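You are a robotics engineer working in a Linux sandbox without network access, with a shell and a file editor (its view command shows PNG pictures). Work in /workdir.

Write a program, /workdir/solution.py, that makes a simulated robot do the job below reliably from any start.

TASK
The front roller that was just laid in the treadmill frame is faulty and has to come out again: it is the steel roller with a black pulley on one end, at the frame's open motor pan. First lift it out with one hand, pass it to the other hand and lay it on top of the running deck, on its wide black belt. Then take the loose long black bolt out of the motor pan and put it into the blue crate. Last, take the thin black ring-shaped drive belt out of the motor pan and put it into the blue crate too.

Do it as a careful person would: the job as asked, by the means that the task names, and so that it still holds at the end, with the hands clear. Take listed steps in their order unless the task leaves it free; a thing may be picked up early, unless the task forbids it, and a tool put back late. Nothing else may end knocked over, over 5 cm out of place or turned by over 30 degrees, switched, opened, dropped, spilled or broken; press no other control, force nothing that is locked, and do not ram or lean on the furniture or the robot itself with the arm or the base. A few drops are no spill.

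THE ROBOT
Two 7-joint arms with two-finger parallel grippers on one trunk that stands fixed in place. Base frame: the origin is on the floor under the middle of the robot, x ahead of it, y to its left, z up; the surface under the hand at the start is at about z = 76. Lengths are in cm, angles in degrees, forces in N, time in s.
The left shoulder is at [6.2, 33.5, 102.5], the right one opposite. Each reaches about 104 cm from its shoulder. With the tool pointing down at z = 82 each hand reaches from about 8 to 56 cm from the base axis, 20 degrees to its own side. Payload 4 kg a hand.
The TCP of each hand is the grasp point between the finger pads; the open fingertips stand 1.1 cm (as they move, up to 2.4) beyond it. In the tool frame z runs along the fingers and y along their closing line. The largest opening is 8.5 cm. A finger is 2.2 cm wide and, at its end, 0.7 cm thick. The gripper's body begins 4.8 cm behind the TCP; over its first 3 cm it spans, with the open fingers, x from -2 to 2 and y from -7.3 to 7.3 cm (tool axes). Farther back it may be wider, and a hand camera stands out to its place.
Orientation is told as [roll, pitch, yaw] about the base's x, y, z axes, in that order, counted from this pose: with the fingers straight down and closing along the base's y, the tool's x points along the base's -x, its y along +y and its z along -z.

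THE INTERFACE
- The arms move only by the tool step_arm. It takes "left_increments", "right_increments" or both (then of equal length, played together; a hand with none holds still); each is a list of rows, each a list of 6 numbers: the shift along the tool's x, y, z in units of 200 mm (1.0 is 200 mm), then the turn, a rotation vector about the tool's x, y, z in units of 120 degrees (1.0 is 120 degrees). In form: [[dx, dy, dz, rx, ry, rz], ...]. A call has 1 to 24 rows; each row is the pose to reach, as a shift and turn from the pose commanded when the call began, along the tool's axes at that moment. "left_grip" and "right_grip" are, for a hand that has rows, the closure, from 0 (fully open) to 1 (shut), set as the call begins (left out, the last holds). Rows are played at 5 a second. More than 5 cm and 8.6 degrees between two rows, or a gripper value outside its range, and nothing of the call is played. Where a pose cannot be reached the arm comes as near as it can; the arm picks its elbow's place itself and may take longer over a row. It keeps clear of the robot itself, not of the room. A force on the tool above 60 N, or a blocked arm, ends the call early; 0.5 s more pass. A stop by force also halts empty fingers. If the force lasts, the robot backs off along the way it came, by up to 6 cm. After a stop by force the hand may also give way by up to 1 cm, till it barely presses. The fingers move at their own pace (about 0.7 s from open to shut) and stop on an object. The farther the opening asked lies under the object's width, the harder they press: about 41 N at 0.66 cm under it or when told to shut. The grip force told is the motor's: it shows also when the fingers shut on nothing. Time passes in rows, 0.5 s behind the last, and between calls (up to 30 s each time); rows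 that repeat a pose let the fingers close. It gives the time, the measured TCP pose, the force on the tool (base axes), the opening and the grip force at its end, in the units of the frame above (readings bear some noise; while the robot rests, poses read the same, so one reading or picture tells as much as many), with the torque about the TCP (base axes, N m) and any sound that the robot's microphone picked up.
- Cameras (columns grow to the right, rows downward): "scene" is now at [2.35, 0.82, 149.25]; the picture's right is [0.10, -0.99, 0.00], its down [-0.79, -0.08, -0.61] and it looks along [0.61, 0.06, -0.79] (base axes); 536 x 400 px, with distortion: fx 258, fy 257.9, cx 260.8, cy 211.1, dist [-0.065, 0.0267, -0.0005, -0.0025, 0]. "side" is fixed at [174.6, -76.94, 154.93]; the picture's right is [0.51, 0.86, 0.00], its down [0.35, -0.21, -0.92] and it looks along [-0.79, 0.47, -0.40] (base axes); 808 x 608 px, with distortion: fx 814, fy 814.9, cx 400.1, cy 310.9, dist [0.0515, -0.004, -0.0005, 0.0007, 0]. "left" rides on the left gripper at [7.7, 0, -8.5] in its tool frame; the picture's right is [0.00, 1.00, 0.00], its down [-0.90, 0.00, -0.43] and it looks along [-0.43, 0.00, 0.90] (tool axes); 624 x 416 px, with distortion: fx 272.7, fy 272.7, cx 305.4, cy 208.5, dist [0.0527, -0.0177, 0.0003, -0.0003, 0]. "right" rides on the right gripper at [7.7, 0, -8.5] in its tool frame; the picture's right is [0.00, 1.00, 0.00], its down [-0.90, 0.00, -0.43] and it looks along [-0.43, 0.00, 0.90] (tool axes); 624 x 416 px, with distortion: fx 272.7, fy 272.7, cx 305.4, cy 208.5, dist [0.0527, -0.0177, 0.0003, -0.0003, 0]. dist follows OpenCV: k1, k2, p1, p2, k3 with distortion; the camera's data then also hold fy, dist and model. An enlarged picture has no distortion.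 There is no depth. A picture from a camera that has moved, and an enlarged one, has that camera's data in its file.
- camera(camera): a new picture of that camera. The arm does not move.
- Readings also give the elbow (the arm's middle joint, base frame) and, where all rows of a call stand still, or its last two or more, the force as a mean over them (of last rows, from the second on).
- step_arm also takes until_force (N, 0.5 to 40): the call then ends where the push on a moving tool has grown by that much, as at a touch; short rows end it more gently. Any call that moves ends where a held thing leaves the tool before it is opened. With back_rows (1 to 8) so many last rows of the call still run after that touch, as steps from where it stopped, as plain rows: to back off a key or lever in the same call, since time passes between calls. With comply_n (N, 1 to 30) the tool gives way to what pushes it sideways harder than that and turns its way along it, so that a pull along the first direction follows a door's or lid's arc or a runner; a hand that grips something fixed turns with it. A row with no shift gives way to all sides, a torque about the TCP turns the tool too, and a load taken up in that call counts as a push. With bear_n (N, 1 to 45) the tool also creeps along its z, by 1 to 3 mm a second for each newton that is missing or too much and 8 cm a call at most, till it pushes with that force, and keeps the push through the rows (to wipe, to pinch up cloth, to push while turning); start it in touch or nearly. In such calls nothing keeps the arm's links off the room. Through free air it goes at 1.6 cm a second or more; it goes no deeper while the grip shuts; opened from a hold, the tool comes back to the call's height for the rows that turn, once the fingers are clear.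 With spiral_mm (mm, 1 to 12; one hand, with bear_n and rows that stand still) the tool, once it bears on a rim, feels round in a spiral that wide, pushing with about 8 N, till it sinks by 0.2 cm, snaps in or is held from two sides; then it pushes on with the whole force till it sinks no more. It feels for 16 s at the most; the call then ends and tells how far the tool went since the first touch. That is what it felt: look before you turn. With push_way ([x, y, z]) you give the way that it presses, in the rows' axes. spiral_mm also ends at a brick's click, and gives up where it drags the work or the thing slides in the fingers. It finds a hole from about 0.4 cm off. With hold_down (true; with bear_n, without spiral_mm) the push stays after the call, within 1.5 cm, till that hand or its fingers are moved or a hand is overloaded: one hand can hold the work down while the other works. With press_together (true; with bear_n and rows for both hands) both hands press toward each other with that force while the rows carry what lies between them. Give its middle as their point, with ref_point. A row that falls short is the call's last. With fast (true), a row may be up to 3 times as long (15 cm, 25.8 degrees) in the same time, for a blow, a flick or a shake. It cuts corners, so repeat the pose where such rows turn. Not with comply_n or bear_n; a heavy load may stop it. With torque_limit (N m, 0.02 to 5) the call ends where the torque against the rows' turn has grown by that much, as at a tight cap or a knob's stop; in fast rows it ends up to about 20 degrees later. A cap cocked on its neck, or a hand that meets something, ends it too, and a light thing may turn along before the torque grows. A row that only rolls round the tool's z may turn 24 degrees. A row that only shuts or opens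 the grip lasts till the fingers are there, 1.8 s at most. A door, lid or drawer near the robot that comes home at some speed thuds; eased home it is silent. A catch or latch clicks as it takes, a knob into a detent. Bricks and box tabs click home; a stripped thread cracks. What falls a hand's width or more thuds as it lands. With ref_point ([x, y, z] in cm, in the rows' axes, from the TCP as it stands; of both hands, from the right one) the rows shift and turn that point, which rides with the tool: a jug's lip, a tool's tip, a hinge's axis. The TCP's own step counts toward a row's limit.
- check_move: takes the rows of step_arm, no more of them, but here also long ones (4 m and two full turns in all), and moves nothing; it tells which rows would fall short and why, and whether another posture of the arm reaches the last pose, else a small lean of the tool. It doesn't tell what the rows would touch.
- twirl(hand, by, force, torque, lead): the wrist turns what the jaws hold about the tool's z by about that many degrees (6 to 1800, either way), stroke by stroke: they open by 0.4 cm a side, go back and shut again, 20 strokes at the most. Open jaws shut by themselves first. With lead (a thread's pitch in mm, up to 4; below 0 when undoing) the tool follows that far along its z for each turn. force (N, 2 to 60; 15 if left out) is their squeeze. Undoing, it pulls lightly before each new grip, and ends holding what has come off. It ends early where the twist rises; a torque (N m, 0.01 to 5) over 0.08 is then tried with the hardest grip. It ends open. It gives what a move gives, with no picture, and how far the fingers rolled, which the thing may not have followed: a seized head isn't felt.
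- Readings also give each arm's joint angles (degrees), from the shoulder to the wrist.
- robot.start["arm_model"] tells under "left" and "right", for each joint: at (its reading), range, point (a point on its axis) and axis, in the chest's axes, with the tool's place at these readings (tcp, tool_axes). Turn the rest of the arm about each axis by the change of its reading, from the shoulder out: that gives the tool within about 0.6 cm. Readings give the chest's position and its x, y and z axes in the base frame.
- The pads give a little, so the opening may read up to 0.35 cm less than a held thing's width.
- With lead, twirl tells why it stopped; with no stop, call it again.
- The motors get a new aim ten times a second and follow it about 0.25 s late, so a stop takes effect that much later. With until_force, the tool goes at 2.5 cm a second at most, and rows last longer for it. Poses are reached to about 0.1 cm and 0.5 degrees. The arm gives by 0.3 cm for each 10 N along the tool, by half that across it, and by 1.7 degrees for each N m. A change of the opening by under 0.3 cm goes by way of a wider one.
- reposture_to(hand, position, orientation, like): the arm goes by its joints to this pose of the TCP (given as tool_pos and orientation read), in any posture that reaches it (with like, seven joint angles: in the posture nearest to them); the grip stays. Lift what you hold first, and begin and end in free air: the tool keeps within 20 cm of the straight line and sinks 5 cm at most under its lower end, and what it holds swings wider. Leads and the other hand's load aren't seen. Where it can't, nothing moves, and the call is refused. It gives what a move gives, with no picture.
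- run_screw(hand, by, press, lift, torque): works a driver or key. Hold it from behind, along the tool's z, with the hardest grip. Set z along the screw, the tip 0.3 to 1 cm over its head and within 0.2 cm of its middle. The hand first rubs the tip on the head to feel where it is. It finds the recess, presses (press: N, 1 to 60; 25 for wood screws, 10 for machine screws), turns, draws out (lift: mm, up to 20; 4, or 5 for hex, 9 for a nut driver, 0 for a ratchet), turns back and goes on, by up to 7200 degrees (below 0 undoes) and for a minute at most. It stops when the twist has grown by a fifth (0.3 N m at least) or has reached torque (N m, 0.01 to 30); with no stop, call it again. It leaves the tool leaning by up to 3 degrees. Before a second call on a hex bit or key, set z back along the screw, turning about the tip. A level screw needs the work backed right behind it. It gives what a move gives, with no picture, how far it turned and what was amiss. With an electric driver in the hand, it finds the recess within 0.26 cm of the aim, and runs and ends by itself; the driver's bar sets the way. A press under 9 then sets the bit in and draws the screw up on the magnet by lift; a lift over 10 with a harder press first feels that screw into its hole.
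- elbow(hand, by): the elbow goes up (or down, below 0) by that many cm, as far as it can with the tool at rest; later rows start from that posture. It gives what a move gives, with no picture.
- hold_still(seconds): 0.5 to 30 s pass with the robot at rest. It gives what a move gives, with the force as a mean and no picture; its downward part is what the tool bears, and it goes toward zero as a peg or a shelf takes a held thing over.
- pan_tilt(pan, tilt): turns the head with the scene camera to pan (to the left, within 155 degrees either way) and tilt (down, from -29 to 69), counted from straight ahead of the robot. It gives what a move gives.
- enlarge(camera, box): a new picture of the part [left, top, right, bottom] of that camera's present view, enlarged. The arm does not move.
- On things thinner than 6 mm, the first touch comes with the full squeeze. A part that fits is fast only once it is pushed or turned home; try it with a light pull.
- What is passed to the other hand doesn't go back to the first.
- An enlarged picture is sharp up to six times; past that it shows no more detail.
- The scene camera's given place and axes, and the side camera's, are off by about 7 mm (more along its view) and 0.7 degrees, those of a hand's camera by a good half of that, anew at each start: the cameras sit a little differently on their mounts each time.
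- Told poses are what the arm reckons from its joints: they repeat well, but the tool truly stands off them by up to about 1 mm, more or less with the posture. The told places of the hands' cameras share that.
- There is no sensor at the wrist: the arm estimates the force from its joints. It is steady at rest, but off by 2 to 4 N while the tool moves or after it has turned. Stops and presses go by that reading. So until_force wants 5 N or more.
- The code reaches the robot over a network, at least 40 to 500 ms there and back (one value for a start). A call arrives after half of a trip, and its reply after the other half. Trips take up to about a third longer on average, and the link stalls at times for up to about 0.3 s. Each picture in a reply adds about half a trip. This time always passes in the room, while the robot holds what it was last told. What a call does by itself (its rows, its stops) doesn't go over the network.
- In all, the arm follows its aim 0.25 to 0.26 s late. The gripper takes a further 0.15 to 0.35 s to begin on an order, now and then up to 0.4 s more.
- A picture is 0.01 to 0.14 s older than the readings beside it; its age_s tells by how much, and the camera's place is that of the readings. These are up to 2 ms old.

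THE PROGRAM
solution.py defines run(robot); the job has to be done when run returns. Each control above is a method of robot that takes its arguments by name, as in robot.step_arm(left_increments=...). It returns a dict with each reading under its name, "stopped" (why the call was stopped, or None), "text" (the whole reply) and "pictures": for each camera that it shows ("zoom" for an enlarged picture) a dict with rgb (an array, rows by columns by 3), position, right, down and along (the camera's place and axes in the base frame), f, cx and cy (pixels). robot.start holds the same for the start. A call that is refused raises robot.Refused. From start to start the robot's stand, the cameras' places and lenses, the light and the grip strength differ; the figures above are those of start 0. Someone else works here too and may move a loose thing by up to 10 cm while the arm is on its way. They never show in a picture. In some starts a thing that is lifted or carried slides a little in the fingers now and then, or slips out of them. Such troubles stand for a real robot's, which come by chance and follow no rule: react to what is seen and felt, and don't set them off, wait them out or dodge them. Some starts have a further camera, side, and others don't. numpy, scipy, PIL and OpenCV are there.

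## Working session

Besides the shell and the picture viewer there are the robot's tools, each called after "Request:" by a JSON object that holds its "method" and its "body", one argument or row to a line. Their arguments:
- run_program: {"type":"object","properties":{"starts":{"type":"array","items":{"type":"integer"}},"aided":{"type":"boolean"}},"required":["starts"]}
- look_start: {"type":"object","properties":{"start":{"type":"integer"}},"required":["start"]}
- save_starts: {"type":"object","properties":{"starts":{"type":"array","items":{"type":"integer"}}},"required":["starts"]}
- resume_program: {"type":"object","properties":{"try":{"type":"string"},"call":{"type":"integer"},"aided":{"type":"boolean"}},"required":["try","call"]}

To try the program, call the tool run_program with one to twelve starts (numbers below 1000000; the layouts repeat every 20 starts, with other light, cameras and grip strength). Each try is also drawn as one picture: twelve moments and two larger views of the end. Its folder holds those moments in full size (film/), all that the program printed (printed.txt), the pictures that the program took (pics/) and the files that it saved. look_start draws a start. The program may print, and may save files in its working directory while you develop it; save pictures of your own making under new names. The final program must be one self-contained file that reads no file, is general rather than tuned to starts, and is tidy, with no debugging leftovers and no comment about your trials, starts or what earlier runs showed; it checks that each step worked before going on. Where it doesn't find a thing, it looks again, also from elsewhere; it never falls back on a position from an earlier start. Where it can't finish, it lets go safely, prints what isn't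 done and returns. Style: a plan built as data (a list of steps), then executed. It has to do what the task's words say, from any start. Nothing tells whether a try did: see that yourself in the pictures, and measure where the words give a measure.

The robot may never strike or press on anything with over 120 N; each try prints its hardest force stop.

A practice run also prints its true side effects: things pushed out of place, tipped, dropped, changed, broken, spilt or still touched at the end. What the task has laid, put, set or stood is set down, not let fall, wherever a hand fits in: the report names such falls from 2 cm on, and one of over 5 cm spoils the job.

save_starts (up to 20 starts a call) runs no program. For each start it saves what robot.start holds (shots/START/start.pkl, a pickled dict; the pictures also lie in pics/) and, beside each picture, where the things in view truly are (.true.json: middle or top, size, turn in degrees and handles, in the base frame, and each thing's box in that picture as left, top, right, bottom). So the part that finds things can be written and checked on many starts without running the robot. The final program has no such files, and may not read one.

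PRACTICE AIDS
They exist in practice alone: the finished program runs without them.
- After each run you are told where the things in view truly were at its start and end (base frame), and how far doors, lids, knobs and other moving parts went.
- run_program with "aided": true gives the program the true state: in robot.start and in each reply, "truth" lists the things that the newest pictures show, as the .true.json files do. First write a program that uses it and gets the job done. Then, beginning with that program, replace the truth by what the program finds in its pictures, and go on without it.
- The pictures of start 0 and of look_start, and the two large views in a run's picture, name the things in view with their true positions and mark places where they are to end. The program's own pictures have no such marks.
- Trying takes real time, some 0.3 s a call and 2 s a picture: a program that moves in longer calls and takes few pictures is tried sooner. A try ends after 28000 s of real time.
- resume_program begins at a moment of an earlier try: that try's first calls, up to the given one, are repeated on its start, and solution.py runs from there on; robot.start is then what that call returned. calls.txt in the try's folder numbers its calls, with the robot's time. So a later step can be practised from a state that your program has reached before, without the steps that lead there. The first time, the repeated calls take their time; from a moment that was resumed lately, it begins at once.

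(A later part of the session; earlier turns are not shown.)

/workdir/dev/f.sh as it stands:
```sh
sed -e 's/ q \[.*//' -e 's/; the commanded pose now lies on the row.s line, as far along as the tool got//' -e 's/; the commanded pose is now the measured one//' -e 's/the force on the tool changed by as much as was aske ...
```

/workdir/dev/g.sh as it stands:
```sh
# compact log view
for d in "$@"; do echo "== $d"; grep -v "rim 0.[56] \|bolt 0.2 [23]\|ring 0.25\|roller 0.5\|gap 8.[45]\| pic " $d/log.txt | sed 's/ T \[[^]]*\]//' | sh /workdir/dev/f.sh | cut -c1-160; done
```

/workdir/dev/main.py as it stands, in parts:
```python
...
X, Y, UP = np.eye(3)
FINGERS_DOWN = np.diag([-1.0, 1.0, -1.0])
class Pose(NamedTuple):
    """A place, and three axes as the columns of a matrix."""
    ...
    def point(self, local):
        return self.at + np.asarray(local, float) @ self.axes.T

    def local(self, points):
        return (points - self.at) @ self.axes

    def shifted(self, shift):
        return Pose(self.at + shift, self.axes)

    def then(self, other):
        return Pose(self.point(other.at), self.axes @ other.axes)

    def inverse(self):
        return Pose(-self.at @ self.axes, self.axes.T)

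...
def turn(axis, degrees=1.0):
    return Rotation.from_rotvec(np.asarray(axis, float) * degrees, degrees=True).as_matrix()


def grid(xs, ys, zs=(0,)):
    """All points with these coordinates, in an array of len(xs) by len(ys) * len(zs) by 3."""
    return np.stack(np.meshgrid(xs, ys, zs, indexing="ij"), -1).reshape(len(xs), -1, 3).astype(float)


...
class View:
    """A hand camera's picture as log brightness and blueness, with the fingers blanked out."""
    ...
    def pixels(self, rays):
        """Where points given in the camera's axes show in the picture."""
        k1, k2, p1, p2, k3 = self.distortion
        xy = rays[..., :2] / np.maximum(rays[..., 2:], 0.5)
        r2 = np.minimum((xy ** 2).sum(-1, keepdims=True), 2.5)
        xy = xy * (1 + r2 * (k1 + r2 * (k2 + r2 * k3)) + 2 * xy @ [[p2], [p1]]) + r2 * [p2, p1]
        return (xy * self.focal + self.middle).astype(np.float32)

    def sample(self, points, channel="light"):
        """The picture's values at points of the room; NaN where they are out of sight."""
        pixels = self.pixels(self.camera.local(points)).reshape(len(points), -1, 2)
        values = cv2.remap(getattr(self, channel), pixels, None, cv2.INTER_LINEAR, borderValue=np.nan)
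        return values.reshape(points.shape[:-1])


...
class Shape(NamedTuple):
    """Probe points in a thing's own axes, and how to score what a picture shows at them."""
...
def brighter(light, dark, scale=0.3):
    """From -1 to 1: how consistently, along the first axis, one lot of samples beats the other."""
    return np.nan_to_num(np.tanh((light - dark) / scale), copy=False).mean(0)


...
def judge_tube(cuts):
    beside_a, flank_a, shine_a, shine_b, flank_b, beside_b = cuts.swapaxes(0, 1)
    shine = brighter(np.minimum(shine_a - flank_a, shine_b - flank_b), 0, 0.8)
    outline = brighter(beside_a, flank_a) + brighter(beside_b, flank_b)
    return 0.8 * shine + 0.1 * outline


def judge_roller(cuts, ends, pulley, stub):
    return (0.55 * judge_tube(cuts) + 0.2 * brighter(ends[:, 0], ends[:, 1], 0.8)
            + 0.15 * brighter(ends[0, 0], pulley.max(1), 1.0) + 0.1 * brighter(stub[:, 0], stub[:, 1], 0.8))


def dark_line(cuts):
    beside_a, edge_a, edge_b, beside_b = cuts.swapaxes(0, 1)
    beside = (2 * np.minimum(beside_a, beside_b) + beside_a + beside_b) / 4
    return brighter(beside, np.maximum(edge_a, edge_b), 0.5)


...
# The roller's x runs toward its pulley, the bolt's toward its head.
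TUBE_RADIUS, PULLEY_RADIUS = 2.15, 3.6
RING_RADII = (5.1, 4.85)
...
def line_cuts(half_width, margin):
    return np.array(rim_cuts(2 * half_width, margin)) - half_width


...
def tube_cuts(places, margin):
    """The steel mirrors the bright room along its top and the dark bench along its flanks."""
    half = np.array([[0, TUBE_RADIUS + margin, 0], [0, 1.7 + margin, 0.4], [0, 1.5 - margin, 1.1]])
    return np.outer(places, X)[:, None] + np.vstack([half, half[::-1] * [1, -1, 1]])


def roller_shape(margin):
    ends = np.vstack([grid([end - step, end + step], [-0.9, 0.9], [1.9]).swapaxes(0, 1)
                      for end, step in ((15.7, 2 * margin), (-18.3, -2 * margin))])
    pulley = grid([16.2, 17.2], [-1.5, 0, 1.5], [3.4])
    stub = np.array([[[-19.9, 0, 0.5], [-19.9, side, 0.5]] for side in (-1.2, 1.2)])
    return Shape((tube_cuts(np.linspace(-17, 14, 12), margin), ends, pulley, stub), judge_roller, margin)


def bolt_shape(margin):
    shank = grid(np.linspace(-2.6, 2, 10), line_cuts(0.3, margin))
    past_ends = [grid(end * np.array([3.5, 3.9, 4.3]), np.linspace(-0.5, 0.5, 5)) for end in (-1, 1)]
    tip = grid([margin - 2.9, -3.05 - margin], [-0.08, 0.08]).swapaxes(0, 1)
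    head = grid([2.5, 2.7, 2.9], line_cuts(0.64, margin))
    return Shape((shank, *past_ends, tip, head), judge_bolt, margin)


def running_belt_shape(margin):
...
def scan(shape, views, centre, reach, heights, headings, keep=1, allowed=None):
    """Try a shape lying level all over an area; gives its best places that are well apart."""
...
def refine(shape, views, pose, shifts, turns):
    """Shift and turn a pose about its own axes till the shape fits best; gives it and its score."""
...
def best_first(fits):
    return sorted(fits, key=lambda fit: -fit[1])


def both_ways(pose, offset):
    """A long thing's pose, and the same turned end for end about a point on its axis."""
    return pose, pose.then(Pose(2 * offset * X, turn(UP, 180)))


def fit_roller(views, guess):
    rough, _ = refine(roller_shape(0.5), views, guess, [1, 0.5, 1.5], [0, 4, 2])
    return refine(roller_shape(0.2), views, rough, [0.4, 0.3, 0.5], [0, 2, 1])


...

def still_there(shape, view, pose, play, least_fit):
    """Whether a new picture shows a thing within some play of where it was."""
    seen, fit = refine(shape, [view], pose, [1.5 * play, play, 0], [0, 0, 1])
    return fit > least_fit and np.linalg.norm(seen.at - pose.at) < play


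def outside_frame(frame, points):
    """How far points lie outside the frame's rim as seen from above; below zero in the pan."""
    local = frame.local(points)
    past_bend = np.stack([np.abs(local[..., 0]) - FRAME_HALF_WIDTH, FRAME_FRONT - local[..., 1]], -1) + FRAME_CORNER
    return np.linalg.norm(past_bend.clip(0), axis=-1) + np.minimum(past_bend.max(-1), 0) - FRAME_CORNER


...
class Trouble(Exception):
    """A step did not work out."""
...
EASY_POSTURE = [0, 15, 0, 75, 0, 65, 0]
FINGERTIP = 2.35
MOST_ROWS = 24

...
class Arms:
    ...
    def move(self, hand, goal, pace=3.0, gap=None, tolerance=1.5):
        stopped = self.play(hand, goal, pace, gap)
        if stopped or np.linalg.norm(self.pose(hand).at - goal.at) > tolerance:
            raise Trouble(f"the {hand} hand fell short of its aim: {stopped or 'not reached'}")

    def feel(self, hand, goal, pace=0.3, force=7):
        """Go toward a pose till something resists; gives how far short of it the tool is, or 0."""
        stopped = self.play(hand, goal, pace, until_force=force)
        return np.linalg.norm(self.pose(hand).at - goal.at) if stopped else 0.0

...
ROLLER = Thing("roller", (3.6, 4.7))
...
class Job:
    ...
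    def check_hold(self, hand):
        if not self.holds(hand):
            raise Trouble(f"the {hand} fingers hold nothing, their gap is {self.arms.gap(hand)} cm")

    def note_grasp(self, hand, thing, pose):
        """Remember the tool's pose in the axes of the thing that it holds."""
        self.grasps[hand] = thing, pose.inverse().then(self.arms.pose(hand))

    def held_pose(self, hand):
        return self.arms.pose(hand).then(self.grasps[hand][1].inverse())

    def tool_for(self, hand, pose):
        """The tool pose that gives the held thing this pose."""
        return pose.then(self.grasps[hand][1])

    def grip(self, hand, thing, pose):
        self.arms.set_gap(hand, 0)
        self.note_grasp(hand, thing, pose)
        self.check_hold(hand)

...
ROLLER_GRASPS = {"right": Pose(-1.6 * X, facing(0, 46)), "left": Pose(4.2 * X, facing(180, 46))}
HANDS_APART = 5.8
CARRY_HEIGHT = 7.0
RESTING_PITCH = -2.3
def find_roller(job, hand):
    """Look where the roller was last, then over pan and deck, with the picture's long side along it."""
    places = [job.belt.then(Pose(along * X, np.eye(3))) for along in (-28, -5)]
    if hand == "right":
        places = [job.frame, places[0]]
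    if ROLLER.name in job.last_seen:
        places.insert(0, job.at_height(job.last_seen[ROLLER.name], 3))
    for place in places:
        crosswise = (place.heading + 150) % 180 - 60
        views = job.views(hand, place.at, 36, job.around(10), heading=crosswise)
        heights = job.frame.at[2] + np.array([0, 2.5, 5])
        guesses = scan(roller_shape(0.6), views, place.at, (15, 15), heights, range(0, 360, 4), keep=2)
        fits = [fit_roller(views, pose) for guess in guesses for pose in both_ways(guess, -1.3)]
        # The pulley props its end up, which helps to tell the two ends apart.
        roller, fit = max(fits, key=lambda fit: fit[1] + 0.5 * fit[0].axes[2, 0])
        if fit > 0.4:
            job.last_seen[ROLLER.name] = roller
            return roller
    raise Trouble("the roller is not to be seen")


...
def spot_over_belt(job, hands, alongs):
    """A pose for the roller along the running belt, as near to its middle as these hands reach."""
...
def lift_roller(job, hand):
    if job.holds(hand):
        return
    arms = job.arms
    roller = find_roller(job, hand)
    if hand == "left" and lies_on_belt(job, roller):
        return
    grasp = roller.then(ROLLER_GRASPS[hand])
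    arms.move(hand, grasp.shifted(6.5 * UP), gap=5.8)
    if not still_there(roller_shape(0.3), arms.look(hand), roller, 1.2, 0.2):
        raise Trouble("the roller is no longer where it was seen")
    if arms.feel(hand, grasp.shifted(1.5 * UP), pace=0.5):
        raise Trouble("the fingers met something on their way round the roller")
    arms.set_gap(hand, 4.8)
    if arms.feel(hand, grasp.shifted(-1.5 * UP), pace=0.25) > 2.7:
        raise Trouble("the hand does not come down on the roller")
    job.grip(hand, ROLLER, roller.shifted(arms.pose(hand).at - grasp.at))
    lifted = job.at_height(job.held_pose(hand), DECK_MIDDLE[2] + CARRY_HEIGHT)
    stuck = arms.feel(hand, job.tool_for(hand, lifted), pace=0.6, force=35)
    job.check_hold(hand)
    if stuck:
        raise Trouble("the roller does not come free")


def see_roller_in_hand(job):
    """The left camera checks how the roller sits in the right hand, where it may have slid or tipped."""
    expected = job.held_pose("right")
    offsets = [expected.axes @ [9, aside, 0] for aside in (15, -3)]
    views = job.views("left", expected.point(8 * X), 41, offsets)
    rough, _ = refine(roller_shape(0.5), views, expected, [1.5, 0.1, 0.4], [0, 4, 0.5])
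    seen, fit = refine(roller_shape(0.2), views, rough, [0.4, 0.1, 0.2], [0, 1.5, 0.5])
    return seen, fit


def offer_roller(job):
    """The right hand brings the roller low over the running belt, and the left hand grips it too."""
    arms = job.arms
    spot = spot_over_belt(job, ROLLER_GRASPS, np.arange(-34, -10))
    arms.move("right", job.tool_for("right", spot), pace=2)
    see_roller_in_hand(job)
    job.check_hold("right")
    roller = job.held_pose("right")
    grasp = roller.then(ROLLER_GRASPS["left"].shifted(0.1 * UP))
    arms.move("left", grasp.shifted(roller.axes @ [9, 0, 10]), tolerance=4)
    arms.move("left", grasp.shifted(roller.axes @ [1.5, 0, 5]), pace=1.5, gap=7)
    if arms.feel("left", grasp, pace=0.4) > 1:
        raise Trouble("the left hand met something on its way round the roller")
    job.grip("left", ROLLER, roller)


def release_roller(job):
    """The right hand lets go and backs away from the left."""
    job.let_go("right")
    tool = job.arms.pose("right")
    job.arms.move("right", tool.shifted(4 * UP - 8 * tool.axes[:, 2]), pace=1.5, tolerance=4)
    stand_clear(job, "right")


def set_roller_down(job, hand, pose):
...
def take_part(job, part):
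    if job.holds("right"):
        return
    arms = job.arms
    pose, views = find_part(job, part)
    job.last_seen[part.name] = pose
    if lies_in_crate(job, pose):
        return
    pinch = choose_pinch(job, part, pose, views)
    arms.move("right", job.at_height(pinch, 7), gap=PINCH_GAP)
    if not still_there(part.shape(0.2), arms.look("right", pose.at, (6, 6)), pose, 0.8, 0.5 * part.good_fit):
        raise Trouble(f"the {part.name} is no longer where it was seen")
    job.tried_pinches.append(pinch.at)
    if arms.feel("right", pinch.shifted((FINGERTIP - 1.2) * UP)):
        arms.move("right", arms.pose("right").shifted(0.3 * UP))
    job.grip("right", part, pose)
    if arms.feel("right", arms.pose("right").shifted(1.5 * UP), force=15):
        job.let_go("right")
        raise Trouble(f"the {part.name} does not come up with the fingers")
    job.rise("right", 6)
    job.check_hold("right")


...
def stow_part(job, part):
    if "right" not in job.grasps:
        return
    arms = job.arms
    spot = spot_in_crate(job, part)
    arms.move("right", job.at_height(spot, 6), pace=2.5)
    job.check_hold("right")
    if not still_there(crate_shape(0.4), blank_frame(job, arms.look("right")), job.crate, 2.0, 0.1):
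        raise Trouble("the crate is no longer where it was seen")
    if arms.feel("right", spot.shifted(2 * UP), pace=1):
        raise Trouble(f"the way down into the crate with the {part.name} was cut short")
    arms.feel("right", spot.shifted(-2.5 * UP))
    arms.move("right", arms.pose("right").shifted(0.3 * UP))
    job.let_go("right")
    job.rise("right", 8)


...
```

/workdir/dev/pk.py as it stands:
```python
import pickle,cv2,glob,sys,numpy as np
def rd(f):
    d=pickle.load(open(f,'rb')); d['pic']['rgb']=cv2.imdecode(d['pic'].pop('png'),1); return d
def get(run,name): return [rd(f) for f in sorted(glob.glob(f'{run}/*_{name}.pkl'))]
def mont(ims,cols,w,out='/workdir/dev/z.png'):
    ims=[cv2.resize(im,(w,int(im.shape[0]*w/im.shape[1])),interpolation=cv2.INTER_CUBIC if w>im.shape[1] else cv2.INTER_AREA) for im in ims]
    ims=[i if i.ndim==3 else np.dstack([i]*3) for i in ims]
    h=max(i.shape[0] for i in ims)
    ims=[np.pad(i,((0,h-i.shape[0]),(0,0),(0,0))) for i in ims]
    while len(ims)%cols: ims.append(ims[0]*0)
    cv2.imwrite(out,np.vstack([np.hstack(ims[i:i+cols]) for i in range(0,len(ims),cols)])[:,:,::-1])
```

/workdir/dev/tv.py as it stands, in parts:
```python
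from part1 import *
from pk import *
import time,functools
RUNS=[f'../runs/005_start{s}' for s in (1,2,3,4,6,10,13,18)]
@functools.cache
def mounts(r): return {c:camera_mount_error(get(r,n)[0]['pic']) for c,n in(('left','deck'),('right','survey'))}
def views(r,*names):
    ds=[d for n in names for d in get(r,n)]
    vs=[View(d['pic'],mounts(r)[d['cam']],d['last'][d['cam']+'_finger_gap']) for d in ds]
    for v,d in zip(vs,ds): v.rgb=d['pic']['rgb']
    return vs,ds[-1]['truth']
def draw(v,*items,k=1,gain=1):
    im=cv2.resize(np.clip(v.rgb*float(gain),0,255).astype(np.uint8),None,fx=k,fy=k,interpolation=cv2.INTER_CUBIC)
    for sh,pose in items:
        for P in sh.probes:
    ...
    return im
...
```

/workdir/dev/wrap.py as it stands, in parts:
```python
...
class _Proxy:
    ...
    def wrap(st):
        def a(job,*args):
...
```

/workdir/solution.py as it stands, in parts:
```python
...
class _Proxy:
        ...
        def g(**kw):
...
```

Request:
{"method": "run_program", "body": {
  "starts": [10],
  "aided": true
}}

```text
start 10: the program ran to its end; ended at 283 s after 122 calls; force stops 0; side effects: none; picture: runs/010_start10/film.png
truly, at the start (base frame, cm): front roller middle [63.4, -12.7, 90.9], turned -92.0 degrees; running deck middle [73.3, 45.0, 91.2], turned -85.0 degrees; roller bolt middle [53.5, -20.0, 87.3], turned 0.0 degrees; blue parts crate middle [54.8, -37.2, 80.9], turned -90.0 degrees; drive belt middle [63.3, -21.0, 88.5], turned -90.0 degrees; motor pan screw middle [45.6, -14.8, 88.0], turned -90.0 degrees; motor pan screw middle [45.4, -9.5, 88.0], turned -90.0 degrees; near transport wheel middle [38.3, -10.5, 85.3], turned to 0.0 degrees (shut 0.0, open 360.0); loose motor cable middle [52.7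, -9.3, 87.7]; red mains switch middle [55.9, -29.8, 88.7], turned to -12.0 degrees (shut -12.0, open 12.0); blue cordless driver direction switch middle [31.0, 10.1, 82.6], slid to 0.4 (shut -0.4, open 0.4); treadmill plug middle [49.0, 12.9, 79.4], turned -145.0 degrees; blue cordless driver middle [28.9, 10.3, 83.0], turned -87.0 degrees; blue cordless driver bit middle [34.4, 3.7, 80.8], turned to -0.0 degrees (shut 0.0, open 360.0); blue cordless driver trigger middle [29.5, 8.5, 82.8], slid to -0.0 (shut 0.0, open 0.7); treadmill base frame middle [62.2, 33.5, 87.9], turned -90.0 degrees
truly, at the end (base frame, cm): front roller middle [71.6, 26.4, 95.2], turned 5.0 degrees; running deck middle [73.3, 45.0, 91.2], turned -85.0 degrees; roller bolt middle [47.9, -40.3, 76.9], turned -91.0 degrees; blue parts crate middle [54.8, -37.2, 80.9], turned -90.0 degrees; drive belt middle [59.0, -43.7, 76.8], turned -35.0 degrees; red mains switch middle [55.9, -29.8, 88.7], turned to -12.0 degrees (shut -12.0, open 12.0); treadmill base frame middle [62.2, 33.5, 87.9], turned -90.0 degrees; motor pan screw middle [45.6, -14.8, 88.0], turned -90.0 degrees; running belt middle [70.0, 45.1, 91.1], its own corners [[49.1, 93.4, 91.6], [61.1, -5.3, 89.5], [92.9, -2.9, 89.5], [81.0, 97.5, 91.8]], 100% lying open; loose motor cable middle [52.7, -9.3, 87.7]; motor pan screw middle [45.4, -9.5, 88.0], turned -90.0 degrees
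truly, parts that move: near transport wheel turns from 0 (shut) to 360 (open) degrees: 0 at the start, 0 to 0 on the way, -0 at the end; red mains switch turns from -12 (shut) to 12 (open) degrees: -12 at the start, -12 to -12 on the way, -12 at the end; blue cordless driver direction switch slides from -4 (shut) to 4 (open) mm: 4 at the start, 4 to 4 on the way, 4 at the end; blue cordless driver bit turns from 0 (shut) to 360 (open) degrees: -0 at the start, -0 to -0 on the way, -0 at the end; blue cordless driver trigger slides from 0 (shut) to 7 (open) mm: -0 at the start, -0 to -0 on the way, -0 at the end; far transport wheel turns from 0 (shut) to 360 (open) degrees: 0 at the start, 0 to 0 on the way, -0 at the end; green cordless driver bit turns from 0 (shut) to 360 (open) degrees: -0 at the start, -0 to -0 on the way, -0 at the end; green cordless driver direction switch slides from -4 (shut) to 4 (open) mm: 4 at the start, 4 to 4 on the way, 4 at the end
Done: the roller lies on the running belt; the bolt and the drive belt are in the crate.
t 282.9 pics 38 cpu 32
```

```bash
cd /workdir; sh dev/g.sh runs/010_start10 | grep "STEP\|fit\|TRUE\|TEXT\|!!" | cut -c1-120;  cd dev; python3 -c "
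from pk import *
import glob
fs=sorted(glob.glob('../runs/010_start10/*.pkl'))
ims=[rd(fs[i-1])['pic']['rgb'] for i in (6,10,11,17,23,35)]
mont(ims,3,480)
"
```

```text
      TRUE front roller [63.4, -12.7, 90.9] -92.0 5 [85.8, 96.1]
      TRUE roller bolt [53.5, -20.0, 87.3] 0.0 86 [86.3, 88.4]
      TRUE blue parts crate [54.8, -37.2, 80.9] -90.0 0 [76.0, 85.8]
      TRUE drive belt [63.3, -21.0, 88.5] -90.0 9 [86.9, 90.1]
STEP get the left arm ready 0.5
STEP get the right arm ready 0.8
STEP find the motor pan 1.1
    fit rim 0.3 2 [ 62.83 -15.31  89.92] [ 0.   0.  -0.6] d [-0.01 -0.03  0.56] 0.69
STEP find the running belt 1.7
    fit ine 2.2 1 [74.67 41.5  92.62] [ 0.   0.  95.2] d [-0.    1.12  0.  ] 0.8
STEP lift the roller out with the right hand 1.8
    fit roller 0.2 3 [ 60.91 -12.57  90.69] [  0.    3.5 177.8] d [ 0.31 -0.04  0.65] 0.67
    fit roller 0.2 3 [ 63.37 -12.67  90.89] [-0.1 -3.8 -2.4] d [0.11 0.19 0.18] 0.73
    fit roller 0.2 3 [ 63.37 -12.67  90.89] [ 0.1 -3.8 -2.4] d [0.08 0.18 0.19] 0.74
    fit roller 0.2 3 [ 60.91 -12.57  90.68] [ -0.1   3.5 177.8] d [ 0.31 -0.04  0.64] 0.67
    fit roller 0.3 1 [ 62.9  -12.87  90.86] [ 0.1 -3.8 -2. ] d [-0.46 -0.21 -0.  ] 0.43
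STEP pass the roller to the left hand 4.0
      TRUE front roller [67.8, 9.0, 99.4] 5.0 6 [95.1, 103.7]
      TRUE drive belt [63.3, -21.1, 88.5] -90.0 9 [86.9, 90.1]
      TRUE front roller [67.9, 9.0, 99.4] 5.0 6 [95.2, 103.7]
    fit roller 0.2 2 [67.44  9.65 98.52] [ 0.4 -4.  94.3] d [-0.36  0.05 -0.14] 0.35
STEP take the right hand off the roller 4.4
STEP have the roller in the left hand 4.4
STEP lay the roller on the running belt 4.4
STEP see the roller on the running belt 4.5
      TRUE front roller [71.6, 26.4, 95.2] 5.0 15 [90.0, 100.5]
    fit roller 0.2 3 [71.79 23.58 95.15] [  0.    2.6 -84.7] d [0.05 0.15 0.3 ] 0.78
    fit roller 0.2 3 [71.55 26.14 95.25] [ 0.  -2.6 95.3] d [ 0.1  -0.2   0.09] 0.81
    fit roller 0.2 3 [71.55 26.14 95.25] [ 0.  -2.5 95.3] d [ 0.1  -0.19  0.11] 0.81
    fit roller 0.2 3 [71.79 23.58 95.16] [  0.    2.6 -84.7] d [0.05 0.15 0.3 ] 0.78
STEP find the crate for the bolt 6.7
    fit rim 0.3 2 [ 55.04 -36.92  85.59] [ 0.   0.  -0.5] d [-0.   -0.04 -0.02] 0.57
    fit rim 0.3 2 [ 50.8  -32.5   85.24] [  0.    0.  -90.4] d [ 0.    0.23 -0.05] 0.25
    fit rim 0.3 2 [ 55.05 -36.92  85.6 ] [ 0.   0.  -0.5] d [ 0.   -0.03 -0.01] 0.57
STEP take the bolt out of the motor pan 8.6
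    fit bolt 0.12 3 [ 53.53 -19.98  87.13] [ 0.   2.5 81.2] d [ 0.11  0.05 -0.06] 0.74
    fit bolt 0.12 3 [ 53.47 -20.51  87.23] [  0.    2.5 -99.8] d [-0.01 -0.06  0.02] 0.59
    fit bolt 0.12 3 [ 62.31 -26.5   88.18] [ -0.2 -11.    1.2] d [-0.49 -0.06 -0.03] 0.31
    fit bolt 0.12 3 [ 62.35 -26.45  88.32] [  0.5 -12.2 175.3] d [-0.06  0.02  0.05] 0.34
    fit bolt 0.12 3 [ 58.47 -11.63  87.77] [0.1 5.9 0.4] d [-0.03 -0.05 -0.14] 0.35
    fit bolt 0.12 3 [ 59.03 -11.6   87.84] [   0.    -1.2 -180. ] d [-0.07 -0.   -0.1 ] 0.37
    fit bolt 0.12 3 [ 53.55 -20.04  87.2 ] [ 0.1 -4.8 80.6] d [-0.01 -0.02  0.24] 0.7
    fit bolt 0.12 3 [ 53.44 -20.75  87.16] [ -0.    1.  -99.4] d [-0.08 -0.    0.02] 0.53
    fit bolt 0.2 1 [ 53.62 -20.09  87.2 ] [-0.1 -4.8 82.8] d [-0.04 -0.07 -0.  ] 0.42
STEP set the bolt down in the crate 12.2
      TRUE roller bolt [47.7, -40.3, 93.7] -91.0 86 [92.7, 94.8]
    fit rim 0.4 1 [ 55.64 -36.95  85.6 ] [ 0.   0.  -0.2] d [ 0.59 -0.02  0.  ] 0.19
STEP see the bolt in the crate 12.5
      TRUE roller bolt [47.9, -40.3, 76.8] -91.0 86 [75.8, 77.9]
    fit bolt 0.12 2 [ 47.9  -40.31  76.72] [  0.2  -3.5 -10.7] d [-0.03  0.01 -0.04] 0.95
    fit bolt 0.12 2 [ 47.86 -40.34  76.69] [ -0.2   1.8 167.4] d [ 0.24 -0.08 -0.06] 0.72
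    fit bolt 0.12 2 [ 49.86 -40.86  76.55] [  0.1  -5.2 152.2] d [-0.14  0.02 -0.12] 0.22
    fit bolt 0.12 2 [ 50.29 -41.05  76.67] [ -0.1   2.8 -30. ] d [-0.1   0.06  0.2 ] 0.18
STEP find the crate for the drive belt 13.8
    fit rim 0.3 2 [ 55.02 -36.93  85.56] [ 0.   0.  -0.5] d [ 0.   -0.05 -0.06] 0.57
    fit rim 0.3 2 [ 50.17 -32.94  84.05] [  0.    0.  -90.5] d [ 0.45 -0.44 -1.28] 0.25
    fit rim 0.3 2 [ 55.03 -36.92  85.56] [ 0.   0.  -0.5] d [ 0.01 -0.05 -0.05] 0.57
STEP take the drive belt out of the motor pan 15.4
    fit ring 0.15 3 [ 63.33 -21.13  88.41] [ 3.7  0.4 41.8] d [-0.13  0.19  0.73] 0.51
    fit ring 0.15 3 [ 75.65 -21.22  89.29] [23.8  3.5 32.8] d [-0.4   0.6   0.56] 0.31
    fit ring 0.15 3 [51.15 -5.98 87.2 ] [-4.6  6.7 72.8] d [ 0.14 -0.18  0.34] 0.23
    fit ring 0.15 3 [ 63.45 -21.24  88.65] [  0.9  -8.6 119.9] d [ 0.16 -0.11  0.46] 0.53
    fit ring 0.2 1 [ 63.26 -21.21  88.67] [  0.7  -8.6 121.4] d [ 0.12  0.15 -0.  ] 0.42
STEP set the drive belt down in the crate 27.4
      TRUE drive belt [58.9, -43.9, 94.6] -36.0 3 [93.8, 95.4]
    fit rim 0.4 1 [ 54.95 -36.79  85.56] [ 0.   0.  -0.4] d [-0.08  0.14  0.  ] 0.37
STEP see the drive belt in the crate 27.9
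      TRUE roller bolt [47.9, -40.3, 76.9] -91.0 86 [75.9, 77.9]
      TRUE drive belt [59.0, -43.7, 76.8] -35.0 0 [76.4, 77.3]
    fit ring 0.15 2 [ 58.99 -44.14  75.94] [ -1.1 -14.8  83.1] d [-0.15  0.05 -0.88] 0.59
    fit ring 0.15 2 [ 58.97 -44.26  77.43] [-3.5 -5.6 86.7] d [ 0.1  -0.07 -0.24] 0.59
STEP take the hands clear 31.9
!! Done: the roller lies on the running belt; the bolt and the drive belt are in the crate.
```

View /workdir/dev/z.png

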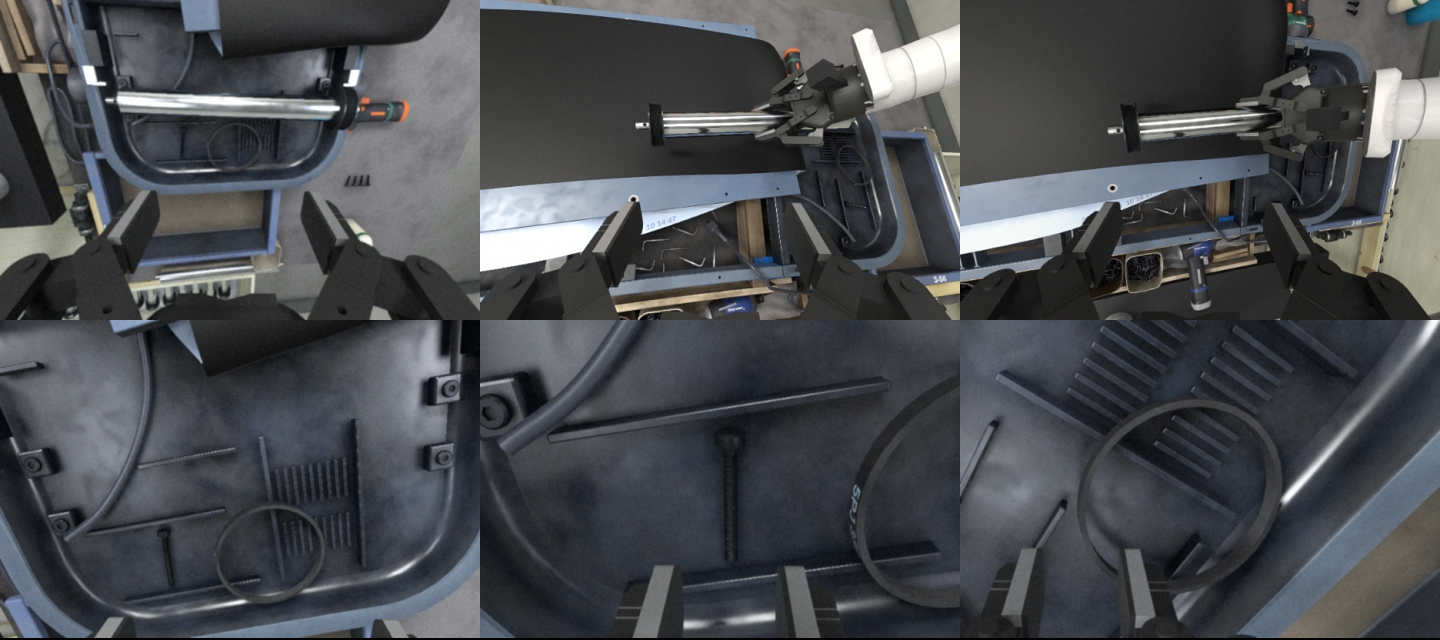

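```bash
cd /workdir/dev; cat > ed.py <<'EOF'
s=open('/workdir/dev/main.py').read()
def rep(a,b):
    global s
    assert s.count(a)>=1,a
    s=s.replace(a,b)
def between(a,b,new):
    global s
    i=s.index(a); j=s.index(b,i); s=s[:i]+new+s[j:]
def save():
    open('/workdir/dev/main.py','w').write(s); open('/workdir/solution.py','w').write(s+open('/workdir/dev/wrap.py').read())
EOF
python3 - <<'EOF'
from ed import *
between("def judge_roller","def dark_line",'''def judge_roller(tube, ends, pulley, stubs):
    return (0.5 * judge_tube(tube) + 0.2 * brighter(ends[:, 0], ends[:, 1], 0.8)
            + 0.15 * dark_line(pulley) + 0.15 * brighter(stubs[:, 0], stubs[:, 1], 0.8))


''')
between("def roller_shape","def bolt_shape",'''def roller_shape(margin):
    tube = tube_cuts(np.linspace(-17, 14, 16), margin)
    ends = np.vstack([grid([end - step, end + step], [-0.9, 0.9], [1.9]).swapaxes(0, 1)
                      for end, step in ((15.7, 2 * margin), (-18.3, -2 * margin))])
    pulley = grid([16.3, 16.9, 17.5], line_cuts(PULLEY_RADIUS, 0.3 + margin))
    stubs = np.vstack([grid([-19.9, 20], [0, side], [0.5]) for side in (-1.2, 1.2)])
    return Shape((tube, ends, pulley, stubs), judge_roller, margin)


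def pulley_end_shape(margin, origin):
    """The end of the roller that a hand on its middle leaves in sight, from another origin."""
    probes = tuple(group[group[:, 0, 0] > 4] - origin for group in roller_shape(margin).probes)
    return Shape(probes, judge_roller, margin)


''')
rep("TUBE_RADIUS, PULLEY_RADIUS = 2.15, 3.6","TUBE_RADIUS, PULLEY_RADIUS = 2.15, 3.5")
save()
EOF
cat > tw.py <<'EOF'
from main import *
from pk import *
import time
def views(r,name):
    ds=get(r,name); vs=[View(d['pic'],d['mount'],d['last'][d['cam']+'_finger_gap']) for d in ds]
    for v,d in zip(vs,ds): v.rgb=d['pic']['rgb']; v.T=d['truth']; v.L=d['last']
    return vs
def tool(L,h): return Pose(np.array(L[h+'_tool_pos']),Rotation.from_euler('xyz',L[h+'_orientation'],degrees=True).as_matrix()@FINGERS_DOWN)
def draw(v,*items,k=1,gain=1):
    im=cv2.resize(np.clip(v.rgb*float(gain),0,255).astype(np.uint8),None,fx=k,fy=k,interpolation=cv2.INTER_CUBIC)
    for sh,pose in items:
        for P in sh.probes:
            for p in v.pixels(v.camera.local(pose.point(P.reshape(-1,3)))): cv2.circle(im,tuple(int(a) for a in (p+.5)*k),1,(255,0,0),-1)
    return im
def eul(p): return Rotation.from_matrix(p.axes).as_euler('xyz',degrees=True).round(1)
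np.set_printoptions(suppress=True,precision=2,linewidth=200)
EOF
cat > t9.py <<'EOF'
from tw import *
import tv
def go(tag,vs,tr):
    gs=scan(roller_shape(.6),vs,tr,(15,15),89.9+np.array([0,2.5,5]),range(0,360,4),keep=1)
    fs=best_first(fit_roller(vs,p) for g in gs for p in both_ways(g,-1.3)); print(tag,fs[0][0].at-tr,eul(fs[0][0]),np.array([f[1] for f in fs])); return fs[0][0]
for r in ('../runs/008_start4','../runs/010_start10'):
    vs=views(r,'lift_roller-right'); p=go(r[-7:]+' pan',vs[:3],np.array(vs[0].T['front roller']['centre']))
    q,f=refine(roller_shape(.3),vs[3:],p,[1.8,1.2,0],[0,0,1]); print('   hover',p.local(q.at),f)
    vs=views(r,'check_roller'); go(r[-7:]+' belt',vs[:3],np.array(vs[0].T['front roller']['centre']))
vs=views(r,'offer_roller'); ex=tool(vs[0].L,'right').then(ROLLER_GRASPS['right'].inverse()); piv=Pose(-6.4*X,np.eye(3))
for d,a in ((0,0),(1.5,5),(-2,-5),(0,8)):
    p,f0=refine(pulley_end_shape(.5,piv.at),vs,ex.then(piv).then(Pose(d*X,turn(Y,a))),[1.5,.2,0],[0,4,0]); p,f=refine(pulley_end_shape(.2,piv.at),vs,p,[.4,.1,0],[0,1.5,.5])
    p=p.then(piv.inverse()); print('in hand',ex.at,eul(ex),p.at,eul(p),vs[0].T['front roller']['centre'],f0,f)
for r in tv.RUNS:
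    vs,T=tv.views(r,'survey','roller'); go(r[-7:]+' pan',vs,np.array(T['front roller']['centre']))
EOF
python3 t9.py
```

```text
_start4 pan [-0.16 -0.03  0.06] [ 0.1 -4.4 -2.5] [0.55 0.45]
   hover [-0.79 -0.12  0.  ] 0.4220931
_start4 belt [0.11 0.23 0.28] [-0.  -3.1 93.3] [0.84 0.58]
start10 pan [ 0.19 -0.03  0.18] [ 0.1 -4.2 -2.6] [0.62 0.49]
   hover [-0.77 -0.12 -0.  ] 0.4459387
start10 belt [-0.11  0.    0.33] [ 0.  -3.  95.3] [0.86 0.61]
in hand [67.85  8.79 99.64] [ 0.3  0.1 95.1] [67.65  9.33 99.65] [ 0.3 -0.  94.8] [67.8, 9.0, 99.4] 0.7783127 0.5295276
in hand [67.85  8.79 99.64] [ 0.3  0.1 95.1] [67.64  9.33 99.71] [ 0.3  0.2 94.8] [67.8, 9.0, 99.4] 0.7751527 0.53514683
in hand [67.85  8.79 99.64] [ 0.3  0.1 95.1] [67.6   9.34 99.78] [ 0.3  0.7 94.5] [67.8, 9.0, 99.4] 0.76975954 0.54265046
in hand [67.85  8.79 99.64] [ 0.3  0.1 95.1] [67.67  9.34 99.6 ] [ 0.3 -0.2 94.9] [67.8, 9.0, 99.4] 0.7802995 0.52458143
_start1 pan [1.4  0.03 0.18] [ 0.1 -3.9 -2. ] [0.54 0.47]
_start2 pan [ 1.66 -0.16  0.14] [-0.1 -4.2 -2.4] [0.47 0.37]
_start3 pan [1.58 0.15 0.18] [ 0.  -3.7 -1.8] [0.48 0.45]
_start4 pan [ 1.34 -0.05  0.11] [-0.1 -3.2 -2.3] [0.55 0.48]
_start6 pan [ 0.34  0.08 -0.07] [-0.1 -3.8 -2.6] [0.59 0.52]
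start10 pan [ 1.5  -0.1   0.33] [ 0.1 -4.2 -2.5] [0.4  0.33]
start13 pan [ 1.68 -0.42  0.22] [ 0.  -3.3 -1.9] [0.53 0.46]
start18 pan [ 1.35 -0.21  0.17] [ 0.1 -3.5 -1.9] [0.41 0.37]
```

```bash
cd /workdir/dev; cat > t10.py <<'EOF'
from tw import *
import tv
ims=[]
def strip(v,pose):
    P=pose.point(grid(np.arange(-24,24,1/16),np.arange(-5,5,1/16))).swapaxes(0,1)
    m=v.sample(P); m=np.nan_to_num((m-2)*70); im=np.dstack([np.clip(m,0,255).astype(np.uint8)]*3).copy()
    for x in range(-24,24): cv2.line(im,((x+24)*16,0),((x+24)*16,12 if x%5==0 else 5),(255,0,0))
    for G in roller_shape(.2).probes[1:]:
        for q in G.reshape(-1,3):
            c=pose.local(v.camera.at); w=c+(q-c)*c[2]/(c[2]-q[2]); cv2.circle(im,(int((w[0]+24)*16),int((w[1]+5)*16)),1,(0,255,0),-1)
    ims.append(im)
r='../runs/010_start10'
for v in views(r,'check_roller')[:2]: strip(v,Pose(np.array([71.6,26.4,95.3]),turn(UP,95.3)@turn(Y,-2.5)))
for v in views(r,'offer_roller')[:2]: strip(v,Pose(np.array([67.8,9,99.4]),turn(UP,95)))
for v in views(r,'lift_roller-right'): strip(v,Pose(np.array([63.4,-12.7,90.9]),turn(UP,-2.3)@turn(Y,-4.4)))
vs,T=tv.views(tv.RUNS[2],'survey','roller')
for v in vs[:2]: strip(v,Pose(np.array(T['front roller']['centre']),turn(UP,-2.3)@turn(Y,-4.4)))
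mont(ims,2,768)
EOF
python3 t10.py
```

```text
(no output)
```

View /workdir/dev/z.png

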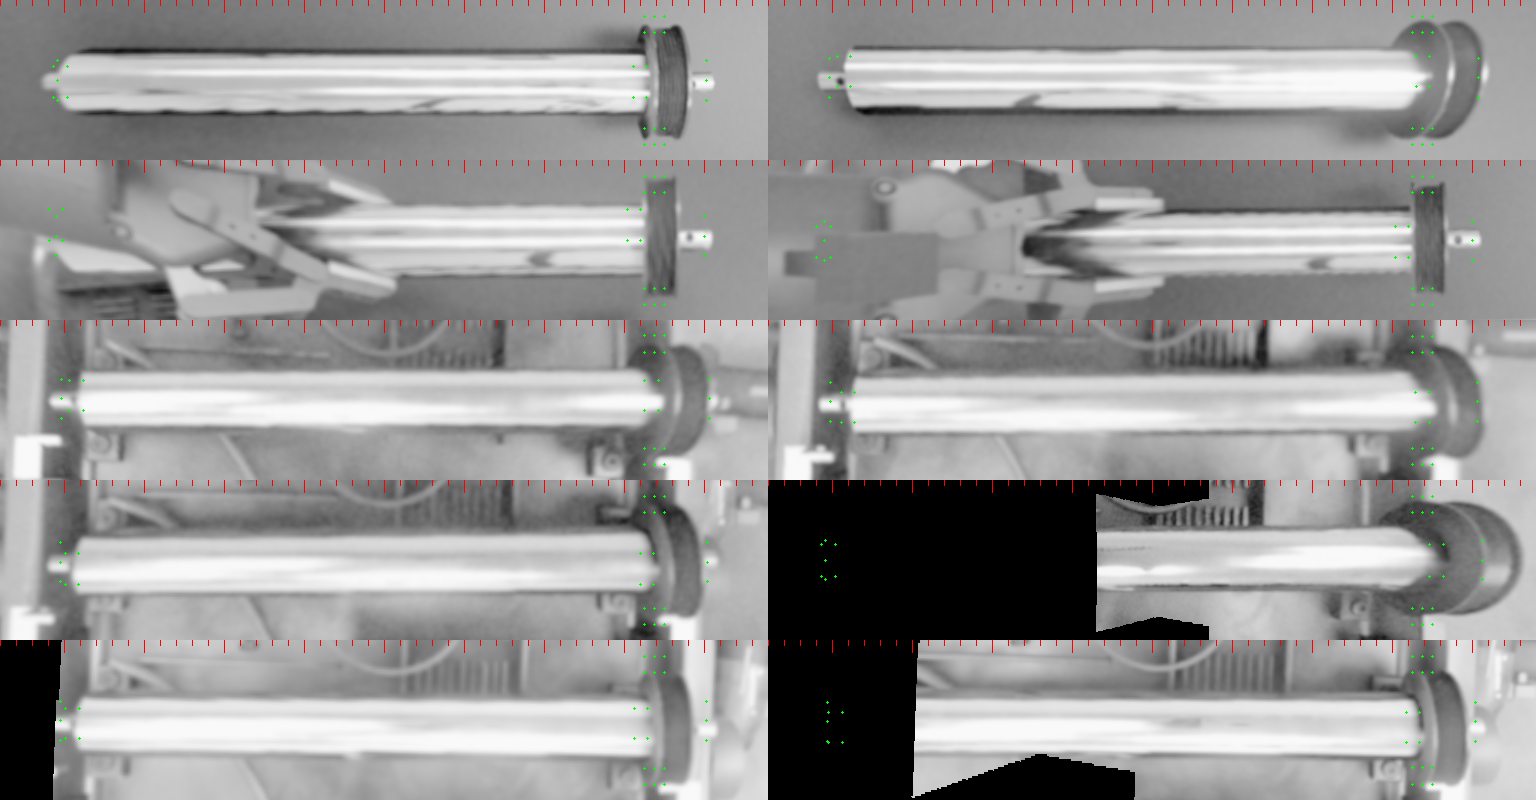

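```bash
cd /workdir/dev; python3 - <<'EOF'
from ed import *
rep("((15.7, 2 * margin), (-18.3, -2 * margin))","((16.1, 0.3 + margin), (-18.6, -0.3 - margin))")
rep("[-0.9, 0.9], [1.9]","[-0.8, 0.8], [1.9]")
rep("grid([16.3, 16.9, 17.5]","grid([16.7, 17.2, 17.7]")
rep('''    return (0.5 * judge_tube(tube) + 0.2 * brighter(ends[:, 0], ends[:, 1], 0.8)
            + 0.15 * dark_line(pulley) + 0.15 * brighter(stubs[:, 0], stubs[:, 1], 0.8))''','''    return (0.5 * judge_tube(tube) + 0.25 * brighter(ends[:, 0], ends[:, 1], 1.2)
            + 0.1 * dark_line(pulley) + 0.15 * brighter(stubs[:, 0], stubs[:, 1], 0.8))''')
save()
EOF
sed -i 's/from part1 import/from main import/' tv.py; python3 t9.py
```

```text
_start4 pan [ 0.15 -0.01 -0.07] [-0.1 -3.8 -2.3] [0.54 0.46]
   hover [-0.92 -0.13  0.  ] 0.40959498
_start4 belt [0.11 0.44 0.19] [-0.  -2.6 93.2] [0.78 0.57]
start10 pan [0.14 0.02 0.01] [-0.1 -4.3 -2.6] [0.59 0.47]
   hover [-0.77 -0.22 -0.  ] 0.4044458
start10 belt [-0.12  0.17  0.27] [ 0.  -2.5 95.3] [0.8  0.58]
in hand [67.85  8.79 99.64] [ 0.3  0.1 95.1] [67.62  9.   99.68] [ 0.3 -0.3 94.6] [67.8, 9.0, 99.4] 0.7875303 0.5898694
in hand [67.85  8.79 99.64] [ 0.3  0.1 95.1] [67.6   8.97 99.76] [ 0.3  0.1 94.5] [67.8, 9.0, 99.4] 0.78446734 0.59163207
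in hand [67.85  8.79 99.64] [ 0.3  0.1 95.1] [67.59  9.   99.81] [ 0.3  0.2 94.4] [67.8, 9.0, 99.4] 0.78209615 0.5921346
in hand [67.85  8.79 99.64] [ 0.3  0.1 95.1] [67.62  8.99 99.67] [ 0.3 -0.4 94.6] [67.8, 9.0, 99.4] 0.7879447 0.58943313
_start1 pan [1.22 0.05 0.05] [ 0.1 -4.2 -2. ] [0.5  0.44]
_start2 pan [ 1.35 -0.14  0.15] [-0.1 -4.3 -2.3] [0.43 0.38]
_start3 pan [1.19 0.17 0.32] [ 0.1 -3.9 -1.9] [0.46 0.42]
_start4 pan [ 0.97 -0.04  0.25] [-0.  -3.7 -2.2] [0.52 0.46]
_start6 pan [1.06 0.   0.3 ] [-0.1 -3.2 -2.3] [0.57 0.47]
start10 pan [ 1.29 -0.08  0.33] [ 0.1 -4.4 -2.4] [0.38 0.32]
start13 pan [ 1.34 -0.41  0.32] [-0.  -3.5 -1.8] [0.5  0.43]
start18 pan [ 1.07 -0.23  0.17] [ 0.1 -4.1 -1.7] [0.4  0.35]
```

```bash
cd /workdir/dev; python3 - <<'EOF'
from ed import *
between("def still_there","def outside_frame",'''def still_there(shape, view, pose, play, least_fit):
    """Whether a new picture shows a thing where it was, within some play along its x and y."""
    seen, fit = refine(shape, [view], pose, [*play, 0], [0, 0, 1])
    return fit > least_fit and np.all(np.abs(pose.local(seen.at)[:2]) < play)


''')
rep("roller, 1.2, 0.2)","roller, (2, 0.6), 0.2)")
rep("pose, 0.8, 0.5 * part.good_fit)","pose, (0.9, 0.7), 0.25)")
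rep("job.crate, 2.0, 0.1)","job.crate, (3, 1.5), 0.1)")
rep("        if fit > 0.4:\n            job.last_seen","        if fit > 0.36:\n            job.last_seen")
between("def see_roller_in_hand","def release_roller",'''def see_roller_in_hand(job):
    """The left camera checks how the roller sits in the right hand: it may have slid, or tipped about the palm."""
    expected = job.held_pose("right")
    views = job.views("left", expected.point(8 * X), 41, [expected.axes @ [9, aside, 0] for aside in (15, -3)])
    palm = (job.grasps["right"][1].at[0] - PALM) * X
    pivot = expected.shifted(expected.axes @ palm)
    rough, _ = refine(pulley_end_shape(0.5, palm), views, pivot, [1.5, 0.2, 0], [0, 4, 0])
    seen, fit = refine(pulley_end_shape(0.2, palm), views, rough, [0.4, 0.1, 0], [0, 1.5, 0.5])
    if fit < 0.3:
        raise Trouble("the roller is not to be seen in the right hand")
    change = pivot.inverse().then(seen)
    tipped = turn(Y, -np.degrees(np.arcsin(change.axes[2, 0])))
    job.note_grasp("right", ROLLER, pivot.then(Pose(change.at * X - tipped @ palm, tipped)))


def offer_roller(job):
    """The right hand brings the roller low over the running belt, and the left hand grips it too."""
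    arms = job.arms
    spot = spot_over_belt(job, ROLLER_GRASPS, np.arange(-34, -10))
    arms.move("right", job.tool_for("right", spot), pace=2)
    see_roller_in_hand(job)
    arms.move("right", job.tool_for("right", spot), pace=1)
    job.check_hold("right")
    roller = job.held_pose("right")
    slid = max(job.grasps["right"][1].at[0] - ROLLER_GRASPS["right"].at[0], 0)
    grasp = roller.then(ROLLER_GRASPS["left"].shifted(slid * X))
    arms.move("left", grasp.shifted(roller.axes @ [9, 0, 10]), tolerance=4)
    arms.move("left", grasp.shifted(roller.axes @ [1.5, 0, 5]), pace=1.5, gap=7)
    if arms.feel("left", grasp, pace=0.4) > 1:
        raise Trouble("the left hand met something on its way round the roller")
    job.grip("left", ROLLER, roller)


''')
rep("HANDS_APART = 5.8\n","")
rep("FINGERTIP = 2.35\n","FINGERTIP, PALM = 2.35, 4.8\n")
save()
EOF
python3 -c "import main"; python3 -m pyflakes main.py 2>&1 | head
```

```text
python3.13: No module named pyflakes
```

Request:
{"method": "run_program", "body": {
  "starts": [13],
  "aided": true
}}

```text
start 13: the program ran to its end; ended at 286 s after 121 calls; force stops 0; side effects: none; picture: runs/011_start13/film.png
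truly, at the start (base frame, cm): front roller middle [63.4, -27.7, 90.9], turned -92.0 degrees; running deck middle [73.3, 30.0, 91.2], turned -85.0 degrees; roller bolt middle [53.5, -35.1, 87.3], turned 0.0 degrees; blue parts crate middle [54.8, -52.2, 80.9], turned -90.0 degrees; drive belt middle [63.3, -36.0, 88.5], turned -90.0 degrees; treadmill base frame middle [62.2, 18.5, 87.9], turned -90.0 degrees; treadmill plug middle [49.0, -2.1, 79.4], turned -145.0 degrees; loose motor cable middle [52.7, -24.4, 87.7]; motor pan screw middle [45.4, -24.5, 88.0], turned -90.0 degrees; black hex key middle [53.2, -1.2, 76.2], turned 28.0 degrees; black hex key middle [49.7, 4.9, 76.2], turned -112.0 degrees; black hex key middle [53.3, 7.6, 76.2], turned -96.0 degrees; motor pan screw middle [45.6, -29.8, 88.0], turned -90.0 degrees; black hex key middle [42.2, -2.9, 76.2], turned 176.0 degrees; black hex key middle [54.3, 10.6, 76.2], turned 82.0 degrees; black hex key middle [42.8, 3.3, 76.2], turned -115.0 degrees
truly, at the end (base frame, cm): front roller middle [73.1, 17.6, 95.2], turned 4.0 degrees; running deck middle [73.3, 30.0, 91.2], turned -85.0 degrees; roller bolt middle [48.0, -56.0, 76.9], turned -89.0 degrees; blue parts crate middle [54.8, -52.2, 80.9], turned -90.0 degrees; drive belt middle [59.0, -58.4, 76.8], turned -72.0 degrees; motor pan screw middle [45.6, -29.8, 88.0], turned -90.0 degrees; loose motor cable middle [52.7, -24.4, 87.7]; motor pan screw middle [45.4, -24.5, 88.0], turned -90.0 degrees; running belt middle [70.0, 30.1, 91.1], its own corners [[49.1, 78.4, 91.6], [61.1, -20.3, 89.4], [92.9, -17.9, 89.3], [81.1, 82.5, 91.8]], 100% lying open; red mains switch middle [55.9, -44.9, 88.7], turned to -12.0 degrees (shut -12.0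, open 12.0); treadmill base frame middle [62.2, 18.5, 87.9], turned -90.0 degrees; near transport wheel middle [38.3, -25.5, 85.3], turned to -0.0 degrees (shut 0.0, open 360.0)
truly, parts that move: near transport wheel turns from 0 (shut) to 360 (open) degrees: 0 at the start, 0 to 0 on the way, -0 at the end; red mains switch turns from -12 (shut) to 12 (open) degrees: -12 at the start, -12 to -12 on the way, -12 at the end; blue cordless driver bit turns from 0 (shut) to 360 (open) degrees: -0 at the start, -0 to -0 on the way, -0 at the end; far transport wheel turns from 0 (shut) to 360 (open) degrees: 0 at the start, 0 to 0 on the way, -0 at the end; green cordless driver bit turns from 0 (shut) to 360 (open) degrees: -0 at the start, -0 to -0 on the way, -0 at the end; green cordless driver direction switch slides from -4 (shut) to 4 (open) mm: 4 at the start, 4 to 4 on the way, 4 at the end
Done: the roller lies on the running belt; the bolt and the drive belt are in the crate.
t 286.3 pics 38 cpu 38
```

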